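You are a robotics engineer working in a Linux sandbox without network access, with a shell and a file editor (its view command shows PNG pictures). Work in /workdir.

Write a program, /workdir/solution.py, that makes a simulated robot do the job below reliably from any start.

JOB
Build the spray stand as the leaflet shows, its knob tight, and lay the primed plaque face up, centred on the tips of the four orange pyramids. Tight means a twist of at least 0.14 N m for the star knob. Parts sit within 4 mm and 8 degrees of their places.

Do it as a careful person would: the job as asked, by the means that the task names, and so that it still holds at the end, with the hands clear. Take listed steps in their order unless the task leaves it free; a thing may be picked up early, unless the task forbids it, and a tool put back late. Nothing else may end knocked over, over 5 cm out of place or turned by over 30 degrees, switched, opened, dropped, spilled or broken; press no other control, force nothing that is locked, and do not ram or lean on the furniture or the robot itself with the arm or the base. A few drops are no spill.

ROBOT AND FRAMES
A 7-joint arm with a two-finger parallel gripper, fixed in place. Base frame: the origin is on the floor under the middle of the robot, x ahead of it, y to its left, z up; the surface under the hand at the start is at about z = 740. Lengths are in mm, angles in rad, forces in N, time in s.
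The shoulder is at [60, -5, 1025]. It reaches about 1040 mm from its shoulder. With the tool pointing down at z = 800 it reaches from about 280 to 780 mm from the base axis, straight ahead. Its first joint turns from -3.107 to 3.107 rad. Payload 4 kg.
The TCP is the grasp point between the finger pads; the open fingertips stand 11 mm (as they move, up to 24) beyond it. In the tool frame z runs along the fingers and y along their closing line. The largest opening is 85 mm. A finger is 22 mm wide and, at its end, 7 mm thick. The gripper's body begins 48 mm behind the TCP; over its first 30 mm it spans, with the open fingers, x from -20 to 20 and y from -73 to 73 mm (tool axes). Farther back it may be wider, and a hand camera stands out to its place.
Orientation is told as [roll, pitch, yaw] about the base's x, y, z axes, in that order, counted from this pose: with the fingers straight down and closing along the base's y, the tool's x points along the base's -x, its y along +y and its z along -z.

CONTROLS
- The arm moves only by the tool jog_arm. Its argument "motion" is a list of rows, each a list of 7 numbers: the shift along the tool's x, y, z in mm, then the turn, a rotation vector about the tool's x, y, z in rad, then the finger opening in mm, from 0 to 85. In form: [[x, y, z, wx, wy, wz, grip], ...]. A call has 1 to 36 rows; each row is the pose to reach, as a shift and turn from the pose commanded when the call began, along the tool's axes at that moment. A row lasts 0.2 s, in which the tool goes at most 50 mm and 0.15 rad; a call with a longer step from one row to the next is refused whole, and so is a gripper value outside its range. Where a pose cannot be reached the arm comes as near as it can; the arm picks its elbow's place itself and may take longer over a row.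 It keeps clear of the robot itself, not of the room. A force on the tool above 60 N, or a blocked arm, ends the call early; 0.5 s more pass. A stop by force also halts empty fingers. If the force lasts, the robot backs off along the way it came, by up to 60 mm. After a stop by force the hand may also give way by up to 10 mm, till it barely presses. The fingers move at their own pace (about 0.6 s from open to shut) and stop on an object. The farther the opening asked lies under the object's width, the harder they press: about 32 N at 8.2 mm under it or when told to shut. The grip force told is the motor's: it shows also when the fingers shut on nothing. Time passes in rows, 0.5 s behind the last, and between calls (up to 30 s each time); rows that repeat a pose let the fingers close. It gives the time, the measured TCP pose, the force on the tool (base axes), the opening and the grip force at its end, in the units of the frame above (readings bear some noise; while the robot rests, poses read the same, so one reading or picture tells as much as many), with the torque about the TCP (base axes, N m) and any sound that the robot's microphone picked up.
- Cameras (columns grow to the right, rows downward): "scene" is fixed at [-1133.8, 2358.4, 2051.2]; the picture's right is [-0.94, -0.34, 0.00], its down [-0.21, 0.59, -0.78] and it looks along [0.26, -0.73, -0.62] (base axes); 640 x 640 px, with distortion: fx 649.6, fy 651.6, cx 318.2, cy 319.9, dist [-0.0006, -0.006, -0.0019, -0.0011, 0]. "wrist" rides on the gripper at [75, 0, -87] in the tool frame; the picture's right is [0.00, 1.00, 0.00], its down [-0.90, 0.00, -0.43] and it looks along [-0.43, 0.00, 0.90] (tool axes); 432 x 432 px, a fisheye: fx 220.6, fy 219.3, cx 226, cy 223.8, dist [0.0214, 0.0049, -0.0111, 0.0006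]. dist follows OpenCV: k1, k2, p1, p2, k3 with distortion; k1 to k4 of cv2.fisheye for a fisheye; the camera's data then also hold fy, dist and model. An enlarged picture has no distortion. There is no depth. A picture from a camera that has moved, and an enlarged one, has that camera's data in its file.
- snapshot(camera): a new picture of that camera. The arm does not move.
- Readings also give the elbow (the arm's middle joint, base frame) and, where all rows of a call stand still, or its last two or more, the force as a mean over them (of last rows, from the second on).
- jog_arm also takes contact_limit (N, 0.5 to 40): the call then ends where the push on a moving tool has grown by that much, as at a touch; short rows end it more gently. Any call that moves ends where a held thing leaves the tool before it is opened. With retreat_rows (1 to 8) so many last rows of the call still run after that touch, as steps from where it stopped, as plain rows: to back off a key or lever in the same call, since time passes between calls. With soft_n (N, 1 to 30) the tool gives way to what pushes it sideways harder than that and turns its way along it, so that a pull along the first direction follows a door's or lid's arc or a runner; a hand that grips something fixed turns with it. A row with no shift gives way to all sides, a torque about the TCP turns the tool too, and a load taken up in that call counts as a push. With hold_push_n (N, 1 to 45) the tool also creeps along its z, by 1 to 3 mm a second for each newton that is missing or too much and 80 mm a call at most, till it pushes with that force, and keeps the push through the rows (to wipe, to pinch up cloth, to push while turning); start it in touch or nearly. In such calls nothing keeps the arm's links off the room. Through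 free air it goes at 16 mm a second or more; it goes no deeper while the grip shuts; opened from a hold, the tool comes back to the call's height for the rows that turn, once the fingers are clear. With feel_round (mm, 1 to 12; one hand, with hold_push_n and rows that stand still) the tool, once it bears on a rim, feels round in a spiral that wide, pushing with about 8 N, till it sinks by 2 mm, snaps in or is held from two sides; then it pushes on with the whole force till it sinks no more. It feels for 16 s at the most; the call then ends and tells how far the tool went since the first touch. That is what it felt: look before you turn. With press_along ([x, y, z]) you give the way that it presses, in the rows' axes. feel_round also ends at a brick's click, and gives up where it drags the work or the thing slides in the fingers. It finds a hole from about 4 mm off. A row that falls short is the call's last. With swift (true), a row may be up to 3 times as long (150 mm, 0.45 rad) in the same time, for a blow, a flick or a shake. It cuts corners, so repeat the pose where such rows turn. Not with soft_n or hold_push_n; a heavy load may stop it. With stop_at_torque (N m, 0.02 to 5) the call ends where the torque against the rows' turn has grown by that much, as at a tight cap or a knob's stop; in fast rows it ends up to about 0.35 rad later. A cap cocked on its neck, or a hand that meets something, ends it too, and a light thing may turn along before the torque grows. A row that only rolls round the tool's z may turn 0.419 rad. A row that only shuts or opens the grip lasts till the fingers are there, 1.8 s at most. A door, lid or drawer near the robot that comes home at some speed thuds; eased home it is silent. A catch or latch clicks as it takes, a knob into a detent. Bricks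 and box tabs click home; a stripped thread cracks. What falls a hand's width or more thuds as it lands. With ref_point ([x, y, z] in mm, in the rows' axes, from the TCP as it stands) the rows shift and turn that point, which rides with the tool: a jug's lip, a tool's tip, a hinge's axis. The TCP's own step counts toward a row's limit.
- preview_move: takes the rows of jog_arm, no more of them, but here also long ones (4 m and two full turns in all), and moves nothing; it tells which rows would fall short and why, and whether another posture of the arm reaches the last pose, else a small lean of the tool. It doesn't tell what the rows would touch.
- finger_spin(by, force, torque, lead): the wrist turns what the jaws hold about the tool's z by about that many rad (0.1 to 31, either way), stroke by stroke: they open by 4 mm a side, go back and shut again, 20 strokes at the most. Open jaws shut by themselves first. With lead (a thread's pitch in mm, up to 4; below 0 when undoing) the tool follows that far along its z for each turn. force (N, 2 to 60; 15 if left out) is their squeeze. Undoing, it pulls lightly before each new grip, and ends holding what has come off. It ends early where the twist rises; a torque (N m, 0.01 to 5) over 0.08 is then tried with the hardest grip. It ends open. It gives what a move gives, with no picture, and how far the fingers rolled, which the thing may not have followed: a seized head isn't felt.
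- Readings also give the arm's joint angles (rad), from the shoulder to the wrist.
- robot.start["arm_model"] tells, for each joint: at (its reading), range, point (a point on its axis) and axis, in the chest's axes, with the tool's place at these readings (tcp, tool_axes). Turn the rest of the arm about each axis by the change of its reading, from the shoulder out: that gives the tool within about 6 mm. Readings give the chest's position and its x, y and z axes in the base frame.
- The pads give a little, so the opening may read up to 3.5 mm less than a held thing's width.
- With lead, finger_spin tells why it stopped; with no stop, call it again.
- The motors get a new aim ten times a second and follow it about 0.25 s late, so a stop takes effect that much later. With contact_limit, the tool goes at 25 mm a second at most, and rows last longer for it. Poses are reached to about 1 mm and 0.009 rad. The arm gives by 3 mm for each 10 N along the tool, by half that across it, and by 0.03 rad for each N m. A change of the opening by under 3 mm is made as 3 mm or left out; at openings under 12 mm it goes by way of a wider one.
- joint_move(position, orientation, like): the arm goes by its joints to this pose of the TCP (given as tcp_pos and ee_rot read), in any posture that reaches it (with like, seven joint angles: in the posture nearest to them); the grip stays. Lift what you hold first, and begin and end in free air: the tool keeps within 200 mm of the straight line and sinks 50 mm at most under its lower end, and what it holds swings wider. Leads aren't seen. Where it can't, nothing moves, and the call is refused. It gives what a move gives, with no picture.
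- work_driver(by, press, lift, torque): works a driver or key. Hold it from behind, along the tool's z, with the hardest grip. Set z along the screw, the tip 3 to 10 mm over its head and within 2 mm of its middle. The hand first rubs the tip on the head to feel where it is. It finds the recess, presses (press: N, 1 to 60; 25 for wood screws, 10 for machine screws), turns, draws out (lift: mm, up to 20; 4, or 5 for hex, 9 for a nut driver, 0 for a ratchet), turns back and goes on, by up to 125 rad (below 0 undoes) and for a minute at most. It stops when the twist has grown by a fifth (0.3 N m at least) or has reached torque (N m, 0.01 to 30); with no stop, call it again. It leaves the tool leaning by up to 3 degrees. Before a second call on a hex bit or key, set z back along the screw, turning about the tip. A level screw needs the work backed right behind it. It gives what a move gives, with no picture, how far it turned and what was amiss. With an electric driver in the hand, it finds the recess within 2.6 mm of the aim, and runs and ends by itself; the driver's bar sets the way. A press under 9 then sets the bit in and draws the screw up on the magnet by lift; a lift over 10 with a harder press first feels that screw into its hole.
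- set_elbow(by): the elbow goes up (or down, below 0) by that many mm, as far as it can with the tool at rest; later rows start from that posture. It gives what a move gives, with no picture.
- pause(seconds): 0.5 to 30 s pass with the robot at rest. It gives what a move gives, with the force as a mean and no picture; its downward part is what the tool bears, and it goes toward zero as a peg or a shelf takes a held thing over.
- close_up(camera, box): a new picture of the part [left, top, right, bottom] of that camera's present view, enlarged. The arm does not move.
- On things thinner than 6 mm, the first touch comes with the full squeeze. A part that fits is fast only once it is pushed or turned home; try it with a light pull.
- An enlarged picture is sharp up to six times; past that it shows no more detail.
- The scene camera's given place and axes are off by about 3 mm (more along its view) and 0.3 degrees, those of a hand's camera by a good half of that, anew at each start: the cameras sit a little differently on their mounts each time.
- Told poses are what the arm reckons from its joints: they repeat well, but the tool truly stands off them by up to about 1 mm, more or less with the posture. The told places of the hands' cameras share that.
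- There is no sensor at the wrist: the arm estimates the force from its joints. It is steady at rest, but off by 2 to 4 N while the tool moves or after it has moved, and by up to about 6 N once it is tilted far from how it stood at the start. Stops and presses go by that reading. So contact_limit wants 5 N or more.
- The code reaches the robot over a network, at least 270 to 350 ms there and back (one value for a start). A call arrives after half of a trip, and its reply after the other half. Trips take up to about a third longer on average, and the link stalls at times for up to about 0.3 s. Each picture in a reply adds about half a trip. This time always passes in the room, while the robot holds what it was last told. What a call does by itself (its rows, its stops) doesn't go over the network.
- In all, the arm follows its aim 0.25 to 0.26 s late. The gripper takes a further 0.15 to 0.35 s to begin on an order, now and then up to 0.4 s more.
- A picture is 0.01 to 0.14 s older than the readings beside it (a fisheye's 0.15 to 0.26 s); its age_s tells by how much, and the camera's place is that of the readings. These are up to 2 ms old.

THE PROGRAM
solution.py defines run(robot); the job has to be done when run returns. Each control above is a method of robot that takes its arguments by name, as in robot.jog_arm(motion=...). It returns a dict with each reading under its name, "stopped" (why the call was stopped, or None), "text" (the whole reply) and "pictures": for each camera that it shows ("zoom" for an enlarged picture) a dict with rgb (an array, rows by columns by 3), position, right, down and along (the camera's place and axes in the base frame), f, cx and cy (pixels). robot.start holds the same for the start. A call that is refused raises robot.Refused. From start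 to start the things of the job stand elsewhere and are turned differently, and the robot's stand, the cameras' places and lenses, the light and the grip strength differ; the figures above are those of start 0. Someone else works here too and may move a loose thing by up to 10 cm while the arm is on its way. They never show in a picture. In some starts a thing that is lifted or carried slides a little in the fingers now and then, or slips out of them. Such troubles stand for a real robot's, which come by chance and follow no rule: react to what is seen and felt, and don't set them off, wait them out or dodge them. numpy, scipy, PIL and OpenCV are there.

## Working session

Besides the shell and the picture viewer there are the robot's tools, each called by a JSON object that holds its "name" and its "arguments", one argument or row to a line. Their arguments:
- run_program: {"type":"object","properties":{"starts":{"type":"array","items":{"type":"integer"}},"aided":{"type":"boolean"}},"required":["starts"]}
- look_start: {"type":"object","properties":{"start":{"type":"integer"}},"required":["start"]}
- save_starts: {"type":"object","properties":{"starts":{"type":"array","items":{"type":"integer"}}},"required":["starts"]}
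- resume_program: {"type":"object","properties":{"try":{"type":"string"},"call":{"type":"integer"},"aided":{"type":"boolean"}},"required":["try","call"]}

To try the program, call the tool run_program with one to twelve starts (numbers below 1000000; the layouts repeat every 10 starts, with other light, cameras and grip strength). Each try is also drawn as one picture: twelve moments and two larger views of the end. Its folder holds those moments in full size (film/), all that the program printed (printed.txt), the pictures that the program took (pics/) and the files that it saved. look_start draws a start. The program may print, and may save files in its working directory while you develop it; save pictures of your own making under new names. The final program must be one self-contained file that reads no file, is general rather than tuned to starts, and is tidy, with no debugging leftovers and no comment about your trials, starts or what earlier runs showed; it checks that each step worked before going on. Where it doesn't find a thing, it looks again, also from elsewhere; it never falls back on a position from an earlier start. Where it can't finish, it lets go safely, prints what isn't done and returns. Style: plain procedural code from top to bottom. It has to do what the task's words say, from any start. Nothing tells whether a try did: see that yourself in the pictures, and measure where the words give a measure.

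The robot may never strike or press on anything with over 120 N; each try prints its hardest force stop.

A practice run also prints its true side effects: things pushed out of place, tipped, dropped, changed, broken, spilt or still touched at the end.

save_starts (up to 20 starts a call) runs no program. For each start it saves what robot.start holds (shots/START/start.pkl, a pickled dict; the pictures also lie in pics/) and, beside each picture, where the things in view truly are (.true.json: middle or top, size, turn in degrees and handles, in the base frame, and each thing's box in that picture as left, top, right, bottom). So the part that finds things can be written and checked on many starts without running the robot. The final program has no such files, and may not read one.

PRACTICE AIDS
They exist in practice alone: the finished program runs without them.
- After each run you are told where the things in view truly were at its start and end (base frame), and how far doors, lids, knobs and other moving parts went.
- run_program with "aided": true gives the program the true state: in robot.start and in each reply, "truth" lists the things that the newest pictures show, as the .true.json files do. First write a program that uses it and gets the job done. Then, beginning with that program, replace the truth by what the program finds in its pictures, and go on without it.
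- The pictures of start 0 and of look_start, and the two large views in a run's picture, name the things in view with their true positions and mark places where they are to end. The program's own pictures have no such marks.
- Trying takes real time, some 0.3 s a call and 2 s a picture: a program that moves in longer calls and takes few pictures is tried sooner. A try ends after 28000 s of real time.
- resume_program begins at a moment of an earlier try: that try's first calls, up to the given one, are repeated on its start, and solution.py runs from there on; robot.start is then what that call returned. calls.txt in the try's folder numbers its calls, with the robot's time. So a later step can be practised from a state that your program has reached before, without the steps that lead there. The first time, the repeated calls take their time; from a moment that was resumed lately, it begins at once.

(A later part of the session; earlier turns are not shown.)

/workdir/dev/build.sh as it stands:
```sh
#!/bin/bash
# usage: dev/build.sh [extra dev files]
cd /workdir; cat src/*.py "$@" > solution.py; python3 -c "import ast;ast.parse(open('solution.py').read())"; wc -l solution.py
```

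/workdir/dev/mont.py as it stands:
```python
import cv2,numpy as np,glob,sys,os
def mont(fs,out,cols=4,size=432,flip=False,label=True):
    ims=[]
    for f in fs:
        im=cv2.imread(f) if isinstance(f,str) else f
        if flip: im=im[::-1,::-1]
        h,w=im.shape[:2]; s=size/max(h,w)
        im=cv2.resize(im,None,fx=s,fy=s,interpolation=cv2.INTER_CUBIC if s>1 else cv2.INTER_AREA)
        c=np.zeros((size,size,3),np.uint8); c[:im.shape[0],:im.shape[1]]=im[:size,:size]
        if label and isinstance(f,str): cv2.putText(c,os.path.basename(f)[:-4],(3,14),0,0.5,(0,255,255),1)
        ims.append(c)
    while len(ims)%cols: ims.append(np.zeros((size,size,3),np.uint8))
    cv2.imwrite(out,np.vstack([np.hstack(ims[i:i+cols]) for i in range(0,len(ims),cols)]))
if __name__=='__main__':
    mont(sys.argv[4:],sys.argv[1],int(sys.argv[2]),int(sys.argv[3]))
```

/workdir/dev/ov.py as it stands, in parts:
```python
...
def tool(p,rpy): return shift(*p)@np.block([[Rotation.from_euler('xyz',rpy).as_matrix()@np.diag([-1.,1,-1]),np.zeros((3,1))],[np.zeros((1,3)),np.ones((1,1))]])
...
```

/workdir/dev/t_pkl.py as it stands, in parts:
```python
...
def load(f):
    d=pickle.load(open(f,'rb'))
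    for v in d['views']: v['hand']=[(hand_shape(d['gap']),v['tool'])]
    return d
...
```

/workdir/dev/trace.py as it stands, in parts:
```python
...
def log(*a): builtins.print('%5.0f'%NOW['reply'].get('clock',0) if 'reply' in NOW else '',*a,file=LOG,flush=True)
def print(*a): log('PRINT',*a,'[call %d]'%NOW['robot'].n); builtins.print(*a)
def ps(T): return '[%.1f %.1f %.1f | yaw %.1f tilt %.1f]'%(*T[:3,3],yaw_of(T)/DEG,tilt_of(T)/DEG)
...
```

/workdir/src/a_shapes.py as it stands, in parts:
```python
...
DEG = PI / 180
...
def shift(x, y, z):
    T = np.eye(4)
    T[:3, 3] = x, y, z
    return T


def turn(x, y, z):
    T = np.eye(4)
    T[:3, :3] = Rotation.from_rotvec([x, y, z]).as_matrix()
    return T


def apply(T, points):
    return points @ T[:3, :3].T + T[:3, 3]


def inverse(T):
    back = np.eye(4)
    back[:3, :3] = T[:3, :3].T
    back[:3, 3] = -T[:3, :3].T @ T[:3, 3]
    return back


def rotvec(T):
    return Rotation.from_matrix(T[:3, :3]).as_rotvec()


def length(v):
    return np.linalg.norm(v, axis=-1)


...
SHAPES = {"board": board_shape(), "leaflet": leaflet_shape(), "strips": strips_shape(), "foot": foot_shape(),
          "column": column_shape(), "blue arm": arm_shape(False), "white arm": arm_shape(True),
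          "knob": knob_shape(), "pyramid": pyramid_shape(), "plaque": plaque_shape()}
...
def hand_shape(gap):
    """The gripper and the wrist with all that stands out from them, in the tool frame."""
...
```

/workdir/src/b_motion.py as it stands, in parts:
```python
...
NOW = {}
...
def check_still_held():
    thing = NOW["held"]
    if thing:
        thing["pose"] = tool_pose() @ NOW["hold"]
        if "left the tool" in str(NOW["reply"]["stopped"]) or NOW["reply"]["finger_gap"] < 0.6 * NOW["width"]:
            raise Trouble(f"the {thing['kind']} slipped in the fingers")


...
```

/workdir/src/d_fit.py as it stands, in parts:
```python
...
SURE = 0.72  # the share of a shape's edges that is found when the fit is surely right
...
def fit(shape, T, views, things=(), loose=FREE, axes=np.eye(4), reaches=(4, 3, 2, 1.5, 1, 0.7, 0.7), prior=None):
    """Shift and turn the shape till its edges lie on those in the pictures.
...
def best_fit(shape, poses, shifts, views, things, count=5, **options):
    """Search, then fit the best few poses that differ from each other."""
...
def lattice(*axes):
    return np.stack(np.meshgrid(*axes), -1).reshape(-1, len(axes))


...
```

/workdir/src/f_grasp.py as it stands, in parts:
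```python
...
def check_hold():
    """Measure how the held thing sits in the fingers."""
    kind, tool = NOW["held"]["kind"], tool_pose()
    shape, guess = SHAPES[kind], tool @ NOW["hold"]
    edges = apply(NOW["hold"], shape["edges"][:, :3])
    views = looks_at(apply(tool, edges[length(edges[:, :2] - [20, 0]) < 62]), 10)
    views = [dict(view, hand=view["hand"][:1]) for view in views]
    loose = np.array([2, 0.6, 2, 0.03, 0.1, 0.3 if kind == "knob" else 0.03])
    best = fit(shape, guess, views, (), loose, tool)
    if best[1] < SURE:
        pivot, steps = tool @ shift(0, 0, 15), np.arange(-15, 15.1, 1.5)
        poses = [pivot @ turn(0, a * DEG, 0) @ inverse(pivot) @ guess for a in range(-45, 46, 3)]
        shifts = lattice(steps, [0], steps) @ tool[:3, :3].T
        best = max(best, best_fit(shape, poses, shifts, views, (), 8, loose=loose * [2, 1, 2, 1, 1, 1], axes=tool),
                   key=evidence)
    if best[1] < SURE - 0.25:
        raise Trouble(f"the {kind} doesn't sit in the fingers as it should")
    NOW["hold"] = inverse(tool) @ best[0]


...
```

View /workdir/runs/022_start42/film.png

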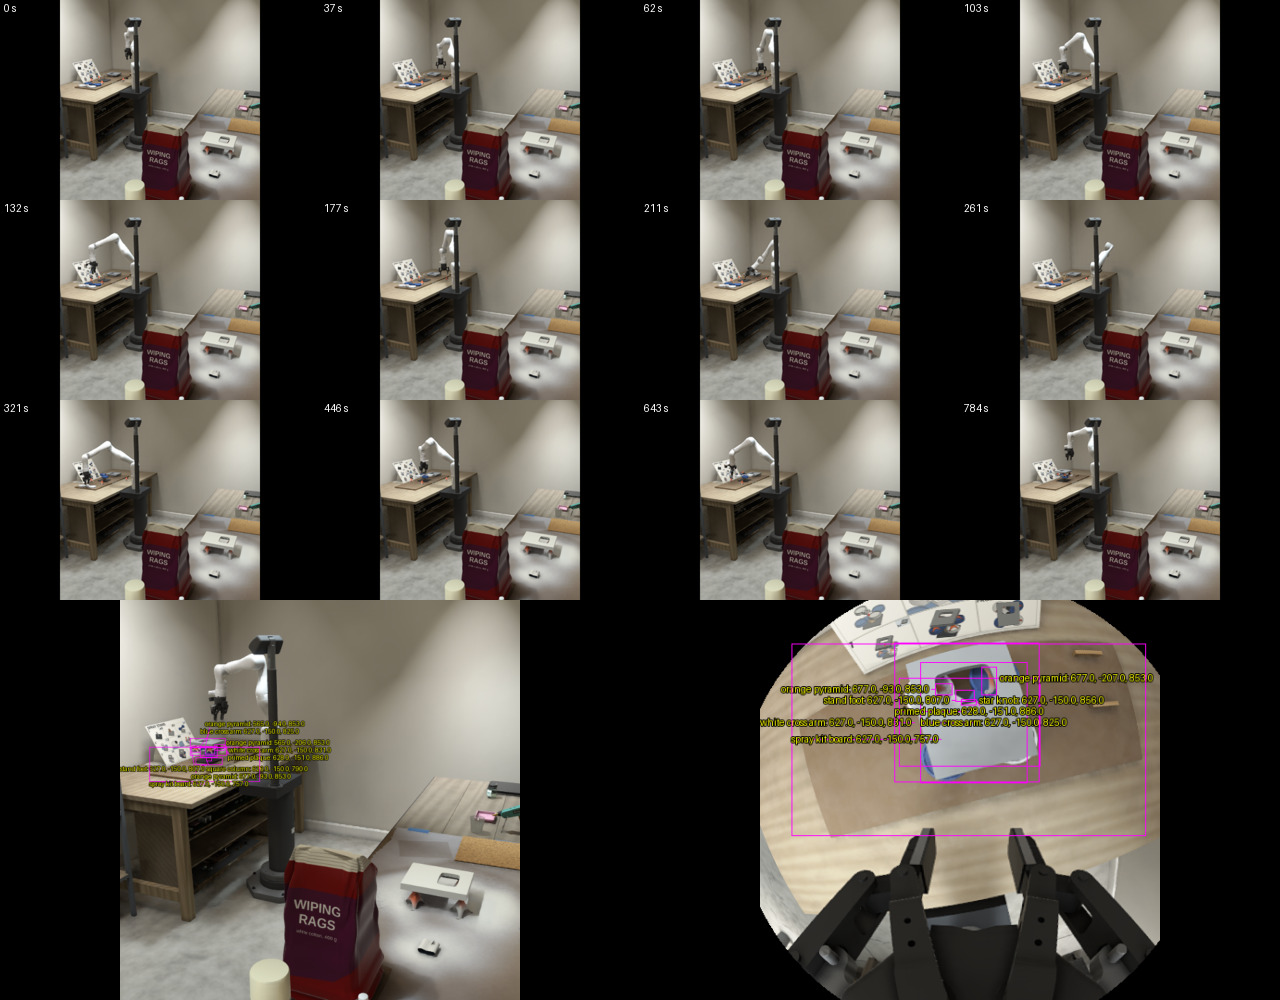

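```bash
cd /workdir; ls runs/022_start42/v021*; python3 - <<'E'
import cv2,pickle,numpy as np
d=pickle.load(open('/workdir/runs/022_start42/v021_hold_pyramid.pkl','rb'))
im=cv2.imread('/workdir/runs/022_start42/v021_hold_pyramid.jpg')
raw=d['views'][0]['rgb'][...,::-1]
cv2.imwrite('/tmp/a.png',np.hstack([raw,im]))
print(im.shape)
E
sed -n 98,112p runs/022_start41/log.txt | cut -c1-200; grep FEEL runs/022_start41/log.txt | cut -c380-
```

```text
runs/022_start42/v021_hold_pyramid.jpg
runs/022_start42/v021_hold_pyramid.pkl
(432, 432, 3)
  289   jog 2 None {'contact_limit': 8} err [-1.  -0.5  0.4] F [0.5, 1.7, 1.4] gap 48.8 None
  291   jog 2 0 {} err [-0.6  0.2  1.1] F [-2.2, 1.2, 0.3] gap 34.0 None
  300 v026_hold_white_arm share 0.88 [627.0 -49.9 865.7 | yaw 45.0 tilt 0.2] d [-0.1  0.1 -0.9] rot [-0.1 -0.1  0.1] n 1 gap 34.0
  300 v027_near_stand share 0.86 [628.7 -49.0 755.5 | yaw -89.9 tilt 0.0] d [ 0.7  1.2 -0. ] rot [ 0.  -0.  -0.1] n 2 
  303   jog 2 None {'contact_limit': 10} err [-0.9 -0.4  0.3] F [-0.4, 3.0, -0.4] gap 34.0 None
  304   jog 2 None {'contact_limit': 10} err [-1.2 -0.2 -0.4] F [-0.5, 1.8, -1.4] gap 34.0 None
  306   jog 2 None {'contact_limit': 10} err [-1.5 -0.5  0. ] F [-0.9, 1.5, -1.5] gap 34.0 None
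  307   jog 2 None {'contact_limit': 10} err [-1.8 -1.1  9.9] F [-2.1, 0.4, -0.6] gap 34.0 stopped in row 2: the force on the tool changed by as much as was aske
  309   jog 1 None {'contact_limit': 10} err [ 0.1 -0.6  9.3] F [-1.9, 3.2, -0.4] gap 34.0 stopped in row 1: the force on the tool changed by as much as was aske
  309 FEEL clock: 326.6 | tcp_pos: [628.1, -48.8, 860.3] | ee_rot: [0.002, 0.007, -2.396] | wrist_force: [-1.1, -4.3, 6.3] | mean force: [-1.71, -0.24, 6.86] | moment: [-0.23, -0.06, 0.08] | finger_ga
  327   jog 2 None {'hold_push_n': 8, 'feel_round': 3, 'press_along': [-0.0019999986666669337, 0.0029999895000130256, 0.9999935000130417]} err [ -0.8   0.9 -10.5] F [-1.1, -4.3, 6.3] gap 34.0 None
  328   jog 1 None {'contact_limit': 10} err [-0.7  0.8 -1.1] F [-2.1, -4.4, 3.8] gap 34.0 None
  330   jog 2 49 {} err [-0.7  0.7 -1.1] F [-0.6, 1.1, 0.5] gap 48.8 None
  337 v028_locate_white_arm share 0.90 [628.0 -48.6 815.1 | yaw 45.6 tilt 0.0] d [-0.2 -0.3  1.2] rot [0.1 0.3 0. ] n 4 2s
  337 ==== STEP screw_on_knob [] after call 181
8, -2.793] | the tool went since the first touch: [-0.
```

View /tmp/a.png

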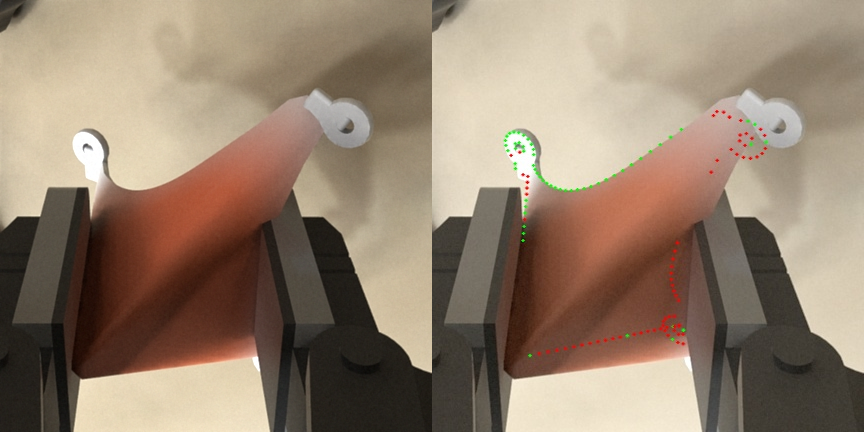

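```bash
cd /workdir; cat dev/lib.py | head -30; cat > /tmp/t_hold.py <<'E'
import sys,pickle,glob,time
exec(''.join(open(f).read() for f in sorted(glob.glob('/workdir/src/*.py'))))
np.set_printoptions(precision=2,suppress=True,linewidth=200)
d=pickle.load(open(sys.argv[1],'rb'))
views=d['views']; tool=views[0]['tool']; shape=SHAPES[d['kind']]; guess=d['guess']
for v in views: v['hand']=[(hand_shape(d['gap']),tool)]
def show(tag,r):
    D=inverse(tool)@r[0]@inverse(inverse(tool)@guess)
    print(tag,'share %.2f ev %.1f'%r[1:],'dmid',tool[:3,:3].T@(apply(r[0],shape['middle'])-apply(guess,shape['middle'])),'rot',rotvec(D)/DEG)
show('stored',fit(shape,d['T'],views,reaches=()))
loose = np.array([2, 0.6, 2, 0.03, 0.1, 0.03])
show('plain',fit(shape,guess,views,(),loose,tool))
show('free',fit(shape,guess,views,()))
t=time.time()
pivot, steps = tool @ shift(0, 0, 15), np.arange(-15, 15.1, 1.5)
poses = [pivot @ turn(0, a * DEG, 0) @ turn(0,0,b*DEG)@turn(c*DEG,0,0)@ inverse(pivot) @ guess for a in range(-45, 46, 3) for b in (-10,-5,0,5,10) for c in (-5,0,5)]
shifts = lattice(steps, [-1.5,0,1.5], steps) @ tool[:3, :3].T
r=best_fit(shape, poses, shifts, views, (), 8, loose=np.array([4,1,4,.1,.1,.1]), axes=tool); show('wide',r); print(time.time()-t)
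E
python3 /tmp/t_hold.py runs/022_start42/v021_hold_pyramid.pkl
```

```text
import sys,glob,pickle,time,os
sys.path.insert(0,'/workdir/dev')
from mont import mont
for f in sorted(glob.glob('/workdir/src/*.py')): exec(compile(open(f).read(),f,'exec'))
np.set_printoptions(precision=2,suppress=True,linewidth=170)
NAMES={'square column':'column','blue cross arm':'blue arm','white cross arm':'white arm','orange pyramid':'pyramid','primed plaque':'plaque','star knob':'knob','stand foot':'foot','spray kit board':'board'}
def dataset():
    for f in sorted(glob.glob('/workdir/runs/01[24]_start*/data.pkl')):
        d=pickle.load(open(f,'rb')); d['name']=f.split('/')[-2]
        allv=d['fingers']+d['survey']+[v for c in d['close'] for v in c['views']]
        tr={}
        for v in allv:
            v['hand']=[(hand_shape(v['gap']),v['tool'])]
            for t in v['truth'] or []:
                if t['name'] in NAMES and not any(k[0]==t['name'] and length(np.array(k[1])-t['centre'])<5 for k in tr): tr[(t['name'],tuple(t['centre']))]=t
        d['truth']=[dict(t,kind=NAMES[t['name']]) for t in tr.values()]
        yield d
def overlay(view,shape,T,things=(),k=1,gamma=0.7):
    im=cv2.resize(view['rgb'][...,::-1],None,fx=k,fy=k,interpolation=cv2.INTER_CUBIC); im=(255*(im/255.)**gamma).astype(np.uint8)
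    bl=view['hand']+bodies_of(things)
    _,px,_,_=seen_edges(view,shape,T,bl); _,off,clear,_=match_edges(view,shape,T,bl,1.0)
    hits=np.minimum(1,2*clear)*np.exp(-(off/(0.55+shape['radius']/300))**2)
    for (u,v),h in zip((px+.5)*k-.5,hits): cv2.circle(im,(int(round(u*8)),int(round(v*8))),8,(0,255,0) if h>.5 else (0,0,255),-1,cv2.LINE_AA,3)
    return im
def label(im,s): cv2.putText(im,s,(3,16),0,0.55,(0,0,0),3); cv2.putText(im,s,(3,16),0,0.55,(0,255,255),1); return im
def calibrated():
    if os.path.exists('/tmp/cal.pkl'):
        D=pickle.load(open('/tmp/cal.pkl','rb'))
    else:
        D=list(dataset()); a=np.arange(-9,9.1,1.5)
stored share 0.41 ev 10.6 dmid [-12.27  -0.    12.06] rot [-0.3   4.8   0.06]
plain share 0.39 ev 7.5 dmid [-2.68  0.39 -2.49] rot [-0.33  5.38  0.65]
free share 0.81 ev 46.3 dmid [-0.72  0.94 -6.78] rot [-2.46  0.33 -1.06]
wide share 0.78 ev 47.1 dmid [-1.51  1.18 -5.49] rot [-1.83  0.97 -1.11]
0.4420630931854248
```

```bash
cd /workdir; cat runs/02[02]_start*/log.txt | grep -o "v[0-9]*_\(hold\|near\|locate\)_[a-z_]* share [0-9.]*" | sed 's/v[0-9]*_//' | python3 -c "
import sys,collections
D=collections.defaultdict(list)
for l in sys.stdin:
    k,_,s=l.split(); D[k].append(float(s))
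for k in sorted(D): v=sorted(D[k]); print(k,len(v),v[:6],'med',v[len(v)//2])
"; grep -h "near_stand" runs/022_start*/log.txt | cut -c1-130 | head -40
```

```text
hold_blue_arm 11 [0.9, 0.91, 0.92, 0.93, 0.93, 0.93] med 0.93
hold_column 12 [0.81, 0.84, 0.85, 0.85, 0.86, 0.86] med 0.86
hold_knob 12 [0.74, 0.77, 0.79, 0.8, 0.8, 0.81] med 0.81
hold_plaque 9 [0.82, 0.82, 0.82, 0.83, 0.85, 0.85] med 0.85
hold_pyramid 49 [0.41, 0.63, 0.67, 0.68, 0.69, 0.71] med 0.77
hold_white_arm 15 [0.84, 0.86, 0.86, 0.87, 0.87, 0.87] med 0.87
locate_blue_arm 29 [0.73, 0.75, 0.76, 0.76, 0.78, 0.78] med 0.81
locate_column 24 [0.74, 0.81, 0.82, 0.82, 0.83, 0.83] med 0.87
locate_foot 10 [0.74, 0.75, 0.76, 0.77, 0.77, 0.79] med 0.79
locate_knob 24 [0.73, 0.77, 0.8, 0.8, 0.8, 0.8] med 0.83
locate_plaque 20 [0.83, 0.84, 0.85, 0.85, 0.85, 0.86] med 0.87
locate_pyramid 100 [0.21, 0.22, 0.24, 0.26, 0.26, 0.39] med 0.88
locate_white_arm 48 [0.41, 0.41, 0.41, 0.41, 0.41, 0.41] med 0.86
near_blue_arm 10 [0.89, 0.89, 0.89, 0.9, 0.92, 0.92] med 0.92
near_column 11 [0.7, 0.78, 0.84, 0.85, 0.87, 0.87] med 0.87
near_knob 12 [0.75, 0.76, 0.79, 0.8, 0.81, 0.81] med 0.81
near_plaque 9 [0.81, 0.83, 0.84, 0.84, 0.84, 0.85] med 0.84
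near_pyramid 50 [0.02, 0.82, 0.83, 0.83, 0.83, 0.84] med 0.86
near_stand 81 [0.63, 0.65, 0.66, 0.67, 0.67, 0.68] med 0.84
near_white_arm 29 [0.31, 0.31, 0.31, 0.31, 0.31, 0.32] med 0.34
  137 v013_near_stand share 0.71 [628.6 -50.7 755.5 | yaw -90.6 tilt 0.0] d [ 0.6 -0.5 -0. ] rot [ 0.   0.  -0.8] n 1 
  257 v023_near_stand share 0.73 [627.0 -50.7 755.5 | yaw -90.4 tilt 0.0] d [-1.  -0.5 -0. ] rot [-0.   0.  -0.6] n 1 
  300 v027_near_stand share 0.86 [628.7 -49.0 755.5 | yaw -89.9 tilt 0.0] d [ 0.7  1.2 -0. ] rot [ 0.  -0.  -0.1] n 2 
  361 v031_near_stand share 0.67 [627.8 -50.2 755.5 | yaw -89.9 tilt 0.0] d [-0.2 -0.   0. ] rot [ 0.  -0.  -0.1] n 1 
  595 v037_near_stand share 0.81 [627.3 -49.7 755.5 | yaw -89.8 tilt 0.0] d [-0.7  0.5 -0. ] rot [-0.  0.  0.] n 1 
  628 v041_near_stand share 0.85 [628.0 -50.1 755.5 | yaw -89.7 tilt 0.0] d [-0.   0.1 -0. ] rot [-0.  -0.   0.1] n 1 
  665 v045_near_stand share 0.86 [627.9 -49.9 755.5 | yaw -90.4 tilt 0.0] d [-0.1  0.3  0. ] rot [-0.   0.  -0.5] n 1 
  707 v049_near_stand share 0.82 [628.7 -49.6 755.5 | yaw -89.8 tilt 0.0] d [0.7 0.6 0. ] rot [-0. -0. -0.] n 1 
  202 v018_near_stand share 0.76 [626.6 -150.4 755.3 | yaw -90.4 tilt 0.0] d [-0.6 -0.4 -0. ] rot [-0.   0.  -0.3] n 4 
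  289 v025_near_stand share 0.75 [626.7 -150.2 755.3 | yaw -89.7 tilt 0.0] d [-0.6 -0.2 -0. ] rot [-0.  -0.   0.4] n 2 
  333 v029_near_stand share 0.87 [627.6 -149.7 755.3 | yaw -90.2 tilt 0.0] d [0.3 0.2 0. ] rot [-0.  0. -0.] n 2 
  376 v033_near_stand share 0.86 [627.0 -149.4 755.3 | yaw -90.1 tilt 0.0] d [-0.3  0.5  0. ] rot [-0.  0. -0.] n 1 
  622 v039_near_stand share 0.83 [626.6 -149.5 755.3 | yaw -90.0 tilt 0.0] d [-0.6  0.4 -0. ] rot [0.  0.  0.1] n 1 
  659 v043_near_stand share 0.84 [626.8 -149.5 755.3 | yaw -89.9 tilt 0.0] d [-0.4  0.4 -0. ] rot [-0.   0.   0.2] n 1 
  696 v047_near_stand share 0.82 [627.7 -149.8 755.3 | yaw -90.5 tilt 0.0] d [0.4 0.2 0. ] rot [-0.  -0.  -0.4] n 1 
  728 v051_near_stand share 0.85 [627.0 -150.0 755.3 | yaw -90.3 tilt 0.0] d [-0.3 -0.   0. ] rot [-0.  -0.  -0.1] n 1 
  147 v013_near_stand share 0.66 [626.8 -49.3 755.3 | yaw -90.0 tilt 0.0] d [-0.4  0.2 -0. ] rot [ 0.  -0.   0.1] n 1 
  225 v020_near_stand share 0.72 [627.4 -49.8 755.3 | yaw -90.3 tilt 0.0] d [ 0.2 -0.3 -0. ] rot [-0.  -0.  -0.2] n 1 
  268 v024_near_stand share 0.89 [626.9 -49.5 755.3 | yaw -90.1 tilt 0.0] d [-0.3 -0.1  0. ] rot [-0. -0.  0.] n 2 
  318 v028_near_stand share 0.84 [627.3 -49.2 755.3 | yaw -90.2 tilt 0.0] d [0.1 0.2 0. ] rot [ 0.   0.  -0.1] n 1 
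  559 v034_near_stand share 0.80 [626.9 -48.9 755.3 | yaw -90.1 tilt 0.0] d [-0.3  0.6  0. ] rot [-0. -0.  0.] n 1 
  596 v038_near_stand share 0.83 [626.6 -49.7 755.3 | yaw -90.2 tilt 0.0] d [-0.6 -0.2  0. ] rot [ 0.  -0.  -0.1] n 1 
  630 v042_near_stand share 0.86 [627.0 -49.8 755.3 | yaw -90.1 tilt 0.0] d [-0.2 -0.3  0. ] rot [-0. -0.  0.] n 1 
  670 v046_near_stand share 0.85 [626.5 -49.7 755.3 | yaw -90.2 tilt 0.0] d [-0.7 -0.2  0. ] rot [ 0.  -0.  -0.1] n 1 
  140 v013_near_stand share 0.78 [372.2 -584.0 755.2 | yaw -134.9 tilt 0.0] d [-0.3  1.1 -0. ] rot [ 0.  -0.   0.1] n 1 
  260 v023_near_stand share 0.75 [372.5 -585.2 755.2 | yaw -135.4 tilt 0.0] d [-0.  -0.2 -0. ] rot [-0.  -0.  -0.4] n 2 
  304 v027_near_stand share 0.72 [371.8 -585.2 755.2 | yaw -134.9 tilt 0.0] d [-0.7 -0.2  0. ] rot [-0.  0.  0.] n 2 
  391 v034_near_stand share 0.88 [372.5 -584.7 755.2 | yaw -135.0 tilt 0.0] d [-0.   0.4  0. ] rot [-0.  0. -0.] n 1 
  636 v040_near_stand share 0.85 [372.3 -584.9 755.2 | yaw -134.8 tilt 0.0] d [-0.2  0.2  0. ] rot [ 0.  -0.   0.2] n 1 
  671 v044_near_stand share 0.84 [371.7 -585.3 755.2 | yaw -134.7 tilt 0.0] d [-0.8 -0.2  0. ] rot [-0.  -0.   0.3] n 1 
  706 v048_near_stand share 0.81 [372.2 -584.6 755.2 | yaw -135.0 tilt 0.0] d [-0.3  0.5  0. ] rot [-0.  0.  0.] n 1 
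  738 v052_near_stand share 0.85 [371.8 -585.3 755.2 | yaw -135.2 tilt 0.0] d [-0.6 -0.2  0. ] rot [ 0.  -0.  -0.2] n 1 
  140 v013_near_stand share 0.69 [443.8 -513.2 755.2 | yaw -135.0 tilt 0.0] d [-0.3  1.  -0. ] rot [-0.   0.   0.1] n 1 
  254 v023_near_stand share 0.75 [443.6 -513.7 755.2 | yaw -135.0 tilt 0.0] d [-0.5  0.4 -0. ] rot [-0.  0.  0.] n 2 
  298 v027_near_stand share 0.85 [444.0 -514.0 755.2 | yaw -135.0 tilt 0.0] d [-0.   0.1  0. ] rot [0.  0.  0.1] n 2 
  386 v034_near_stand share 0.90 [444.4 -513.8 755.2 | yaw -135.1 tilt 0.0] d [0.3 0.3 0. ] rot [ 0.  0. -0.] n 1 
  621 v040_near_stand share 0.83 [443.8 -513.8 755.2 | yaw -134.9 tilt 0.0] d [-0.2  0.3 -0. ] rot [0.  0.  0.2] n 1 
  655 v044_near_stand share 0.83 [443.9 -513.9 755.2 | yaw -135.0 tilt 0.0] d [-0.2  0.2 -0. ] rot [-0.  -0.   0.1] n 1 
  691 v048_near_stand share 0.78 [443.8 -514.7 755.2 | yaw -135.8 tilt 0.0] d [-0.3 -0.5  0. ] rot [-0.   0.  -0.7] n 1 
  732 v052_near_stand share 0.86 [444.1 -514.0 755.2 | yaw -135.3 tilt 0.0] d [ 0.1  0.2 -0. ] rot [-0.  -0.  -0.2] n 1 
```

```bash
cd /workdir; grep -n "SLIP\|slipped\|left the tool" runs/0*/log.txt | cut -c1-190 | head -30; ls runs/020_start3[0457]/state* runs/022_start4[1389]/state* | tr '\n' ' '
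```

```text
runs/017_start30/log.txt:49:  168 PRINT Setback: the pyramid slipped out of the fingers.
runs/017_start30/log.txt:330:  741 PRINT Setback: the white arm slipped out of the fingers.
runs/017_start30/log.txt:391:  863 PRINT Setback: the white arm slipped out of the fingers.
runs/017_start34/log.txt:108:  305 PRINT Setback: the knob slipped out of the fingers.
runs/017_start34/log.txt:158:  418 PRINT Setback: the pyramid slipped out of the fingers.
runs/017_start34/log.txt:251:  590 PRINT Setback: the pyramid slipped out of the fingers.
runs/017_start35/log.txt:32:  128 PRINT Setback: the column slipped out of the fingers.
runs/017_start35/log.txt:94:  293 PRINT Setback: the pyramid slipped out of the fingers.
runs/017_start35/log.txt:195:  712 PRINT Setback: the pyramid slipped out of the fingers.
runs/017_start35/log.txt:234:  783 PRINT Setback: the pyramid slipped out of the fingers.
runs/017_start35/log.txt:423: 1181 PRINT Setback: the pyramid slipped out of the fingers.
runs/017_start36/log.txt:203:  495 PRINT Setback: the white arm slipped out of the fingers.
runs/017_start37/log.txt:99:  290 PRINT Setback: the pyramid slipped out of the fingers.
runs/018_start32/log.txt:22:   58 TRIAL dz 1.5 dy 0.0 lean 0 roll -32 low 6.1: TROUBLE the pyramid slipped out of the fingers gap 9.5
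runs/018_start32/log.txt:31:   84 TRIAL dz 1.5 dy 1.5 lean 0 roll -32 low 6.1: TROUBLE the pyramid slipped out of the fingers gap 11.2
runs/019_start32/log.txt:60:  209 TRIAL 110 12 11: gap 12.9 TROUBLE the pyramid slipped out of the fingers gap 0.0 -> tilt 114
runs/020_start36/log.txt:114:  361 SLIP at [439.5, -387.2, 844.1] gap 0.0 stopped in row 8: the held thing left the tool; the commanded pose is now the measured one
runs/020_start36/log.txt:115:  363 PRINT Setback: the white arm slipped in the fingers. [call 195]
runs/020_start30/state_lay_plaque_293.pkl runs/020_start30/state_screw_on_knob_171.pkl runs/020_start30/state_set_pyramids_209.pkl runs/020_start30/state_slip_over_post_105.pkl runs/020_start30/state_slip_over_post_130.pkl runs/020_start30/state_slip_over_post_61.pkl runs/020_start34/state_lay_plaque_285.pkl runs/020_start34/state_screw_on_knob_164.pkl runs/020_start34/state_set_pyramids_201.pkl runs/020_start34/state_slip_over_post_108.pkl runs/020_start34/state_slip_over_post_139.pkl runs/020_start34/state_slip_over_post_66.pkl runs/020_start35/state_lay_plaque_328.pkl runs/020_start35/state_screw_on_knob_187.pkl runs/020_start35/state_set_pyramids_244.pkl runs/020_start35/state_slip_over_post_130.pkl runs/020_start35/state_slip_over_post_156.pkl runs/020_start35/state_slip_over_post_65.pkl runs/020_start37/state_lay_plaque_322.pkl runs/020_start37/state_screw_on_knob_203.pkl runs/020_start37/state_set_pyramids_240.pkl runs/020_start37/state_slip_over_post_155.pkl runs/020_start37/state_slip_over_post_179.pkl runs/020_start37/state_slip_over_post_66.pkl runs/022_start41/state_lay_plaque_301.pkl runs/022_start41/state_screw_on_knob_181.pkl runs/022_start41/state_set_pyramids_218.pkl runs/022_start41/state_slip_over_post_127.pkl runs/022_start41/state_slip_over_post_153.pkl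 runs/022_start41/state_slip_over_post_61.pkl runs/022_start43/state_lay_plaque_284.pkl runs/022_start43/state_screw_on_knob_162.pkl runs/022_start43/state_set_pyramids_201.pkl runs/022_start43/state_slip_over_post_110.pkl runs/022_start43/state_slip_over_post_136.pkl runs/022_start43/state_slip_over_post_66.pkl runs/022_start48/state_lay_plaque_315.pkl runs/022_start48/state_screw_on_knob_177.pkl runs/022_start48/state_set_pyramids_235.pkl runs/022_start48/state_slip_over_post_122.pkl runs/022_start48/state_slip_over_post_150.pkl runs/022_start48/state_slip_over_post_61.pkl runs/022_start49/state_lay_plaque_322.pkl runs/022_start49/state_screw_on_knob_180.pkl runs/022_start49/state_set_pyramids_238.pkl runs/022_start49/state_slip_over_post_125.pkl runs/022_start49/state_slip_over_post_153.pkl runs/022_start49/state_slip_over_post_61.pkl 
```

```bash
cd /workdir; python3 - <<'E'
p='src/f_grasp.py'; s=open(p).read()
old=s[s.index("    if best[1] < SURE:\n        pivot, steps"):s.index("    if best[1] < SURE - 0.25:")]
new='''    if best[1] < SURE:
        pivot, steps, askew = tool @ shift(0, 0, 15), np.arange(-15, 15.1, 1.5), np.array([-5, 0, 5])
        poses = [pivot @ turn(*angles * DEG) @ inverse(pivot) @ guess
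                 for angles in lattice(askew, np.arange(-45, 46, 3), askew)]
        shifts = lattice(steps, [-1.5, 0, 1.5], steps) @ tool[:3, :3].T
        slid = best_fit(shape, poses, shifts, views, (), 8, loose=np.maximum(2 * loose, 0.1), axes=tool)
        best = max(best, slid, key=evidence)
'''
s=s.replace(old,new).replace("if best[1] < SURE - 0.25:","if best[1] < SURE - 0.2:")
open(p,'w').write(s)
E
cat > dev/x_resume.py <<'E'


# ---- dev: go on from a saved state
import pickle, glob
def load_state(path):
    st=pickle.load(open(path,'rb')); NOW.update(st); NOW['reply']=NOW['robot'].start
_left=do_what_is_left
def do_what_is_left():
    if not NOW['ready']:
        load_state(STATE); log('state',STATE)
        if 'hook' in globals(): hook()
    _left()
_run0=run
def run(robot):
    global STATE
    if 'STATES' in globals():
        STATE=min(STATES,key=lambda p:length(pickle.load(open(p,'rb'))['aim'][:3,3]-robot.start['tcp_pos']))
    robot.start.setdefault('pictures',{})
    robot.start['pictures']['wrist']=pickle.load(open(STATE,'rb'))['lens']
    _run0(robot)
E
cat > dev/x_drop.py <<'E'


# ---- dev: open the fingers on the way, to practise the recovery
import zlib
DROPPED=[]; RNG=[]
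_jog_d=jog; _travel_d=travel; IN_TRAVEL=[False]
def travel(T,gap=None):
    IN_TRAVEL[0]=True
    try: _travel_d(T,gap)
    finally: IN_TRAVEL[0]=False
def jog(poses,gap=None,**o):
    if not RNG: RNG.append(np.random.default_rng(zlib.crc32(STATE.encode())+SEED))
    held=NOW['held']
    if IN_TRAVEL[0] and held and NOW['width']>0 and len(poses)>4 and len(DROPPED)<MOST:
        kind=held['kind']
        if DROPPED.count(kind)<PER.get(kind,1) and RNG[0].random()<CHANCE.get(kind,0):
            DROPPED.append(kind); n=max(1,int(len(poses)*RNG[0].uniform(*WHERE)))
            _jog_d(poses[:n],gap,**o)
            log('DROP',kind,ps(held['pose']),'row',n,'of',len(poses))
            keep=NOW['held']; NOW['held']=None
            _jog_d([poses[n-1]]*2,min(85,NOW['width']+14)); 
            if kind!='pyramid' or True: _jog_d([poses[n-1]]*2,0)
            NOW['held']=keep
            check_still_held(); poses=poses[n-1:]
    return _jog_d(poses,gap,**o)
E
cat > /tmp/cfg.py <<'E'

STATES=['/workdir/runs/022_start41/state_slip_over_post_61.pkl','/workdir/runs/022_start48/state_slip_over_post_61.pkl','/workdir/runs/022_start43/state_slip_over_post_66.pkl']
SEED=1; MOST=6; PER={'pyramid':2}; WHERE=(0.15,1.0)
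CHANCE={'column':.5,'blue arm':.5,'white arm':.5,'knob':.6,'pyramid':.35,'plaque':.5}
E
dev/build.sh dev/x_resume.py /tmp/cfg.py dev/x_drop.py dev/trace.py; sed -n 58,68p runs/022_start41/calls.txt | cut -c1-120
```

```text
1788 solution.py
58 106.3 s close_up
59 109.0 s jog_arm
60 109.3 s close_up
61 109.8 s close_up
62 117.4 s jog_arm
63 119.7 s jog_arm
64 121.5 s jog_arm
65 121.9 s close_up
66 123.5 s jog_arm
67 125.0 s jog_arm
68 126.4 s jog_arm
```

{"name": "resume_program", "arguments": {
  "try": "022_start41",
  "call": 61
}}

```text
start 41: the program ran to its end; ended at 1901 s after 774 calls; force stops 0; side effects: none; picture: runs/023_start41/film.png
truly, at the start (base frame, mm): square column middle [416.0, -354.0, 765.0], turned -171.0 degrees; blue cross arm middle [627.0, 205.0, 765.0], turned 0.0 degrees; white cross arm middle [627.0, 320.0, 771.0], turned 0.0 degrees; orange pyramid middle [552.0, 108.0, 778.0], turned 120.0 degrees; orange pyramid middle [512.0, -47.0, 778.0], turned -174.0 degrees; orange pyramid middle [709.0, -222.0, 778.0], turned 15.0 degrees; orange pyramid middle [747.0, -63.0, 778.0], turned -157.0 degrees; primed plaque middle [672.0, -360.0, 784.0], turned -90.0 degrees; star knob middle [436.0, -277.0, 749.0], turned 95.0 degrees; stand foot middle [627.0, -50.0, 807.0], turned -90.0 degrees; spray kit board middle [627.0, -50.0, 757.0], turned -90.0 degrees
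truly, at the end (base frame, mm): square column middle [628.0, -50.0, 790.0], turned 135.0 degrees; blue cross arm middle [627.0, -50.0, 825.0], turned -45.0 degrees; white cross arm middle [627.0, -50.0, 831.0], turned 44.0 degrees; orange pyramid middle [404.0, 404.0, 764.0], turned -165.0 degrees; orange pyramid middle [573.0, 12.0, 853.0], turned 30.0 degrees; orange pyramid middle [703.0, -114.0, 770.0], turned 173.0 degrees; orange pyramid middle [364.0, -434.0, 764.0], turned 165.0 degrees; primed plaque middle [411.0, -531.0, 757.0], turned -45.0 degrees; star knob middle [627.0, -50.0, 856.0], turned 132.0 degrees; stand foot middle [627.0, -50.0, 807.0], turned -90.0 degrees; spray kit board middle [627.0, -50.0, 757.0], turned -90.0 degrees; spray stand leaflet middle [928.0, -61.0, 873.0], turned -89.0 degrees
Setback: the column slipped in the fingers.
Setback: the pyramid slipped in the fingers.
Setback: the pyramid slipped in the fingers.
Setback: the pyramid slipped in the fingers.
Setback: the blue arm slipped in the fingers.
Setback: the white arm slipped in the fingers.
Setback: the plaque slipped in the fingers.
Setback: the arm stopped on its way: it fell short.
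Setback: the arm stopped on its way: it fell short.
Setback: there is no way to take the pyramid.
Setback: there is no way to take the pyramid.
Setback: there is no way to take the pyramid.
Setback: there is no way to take the pyramid.
Setback: there is no way to take the pyramid.
Setback: there is no way to take the pyramid.
Setback: there is no way to take the pyramid.
Setback: there is no way to take the pyramid.
Setback: there is no way to take the pyramid.
Setback: there is no way to take the pyramid.
Setback: there is no way to take the pyramid.
Not done: the pyramids, the plaque could not be put in place.
```

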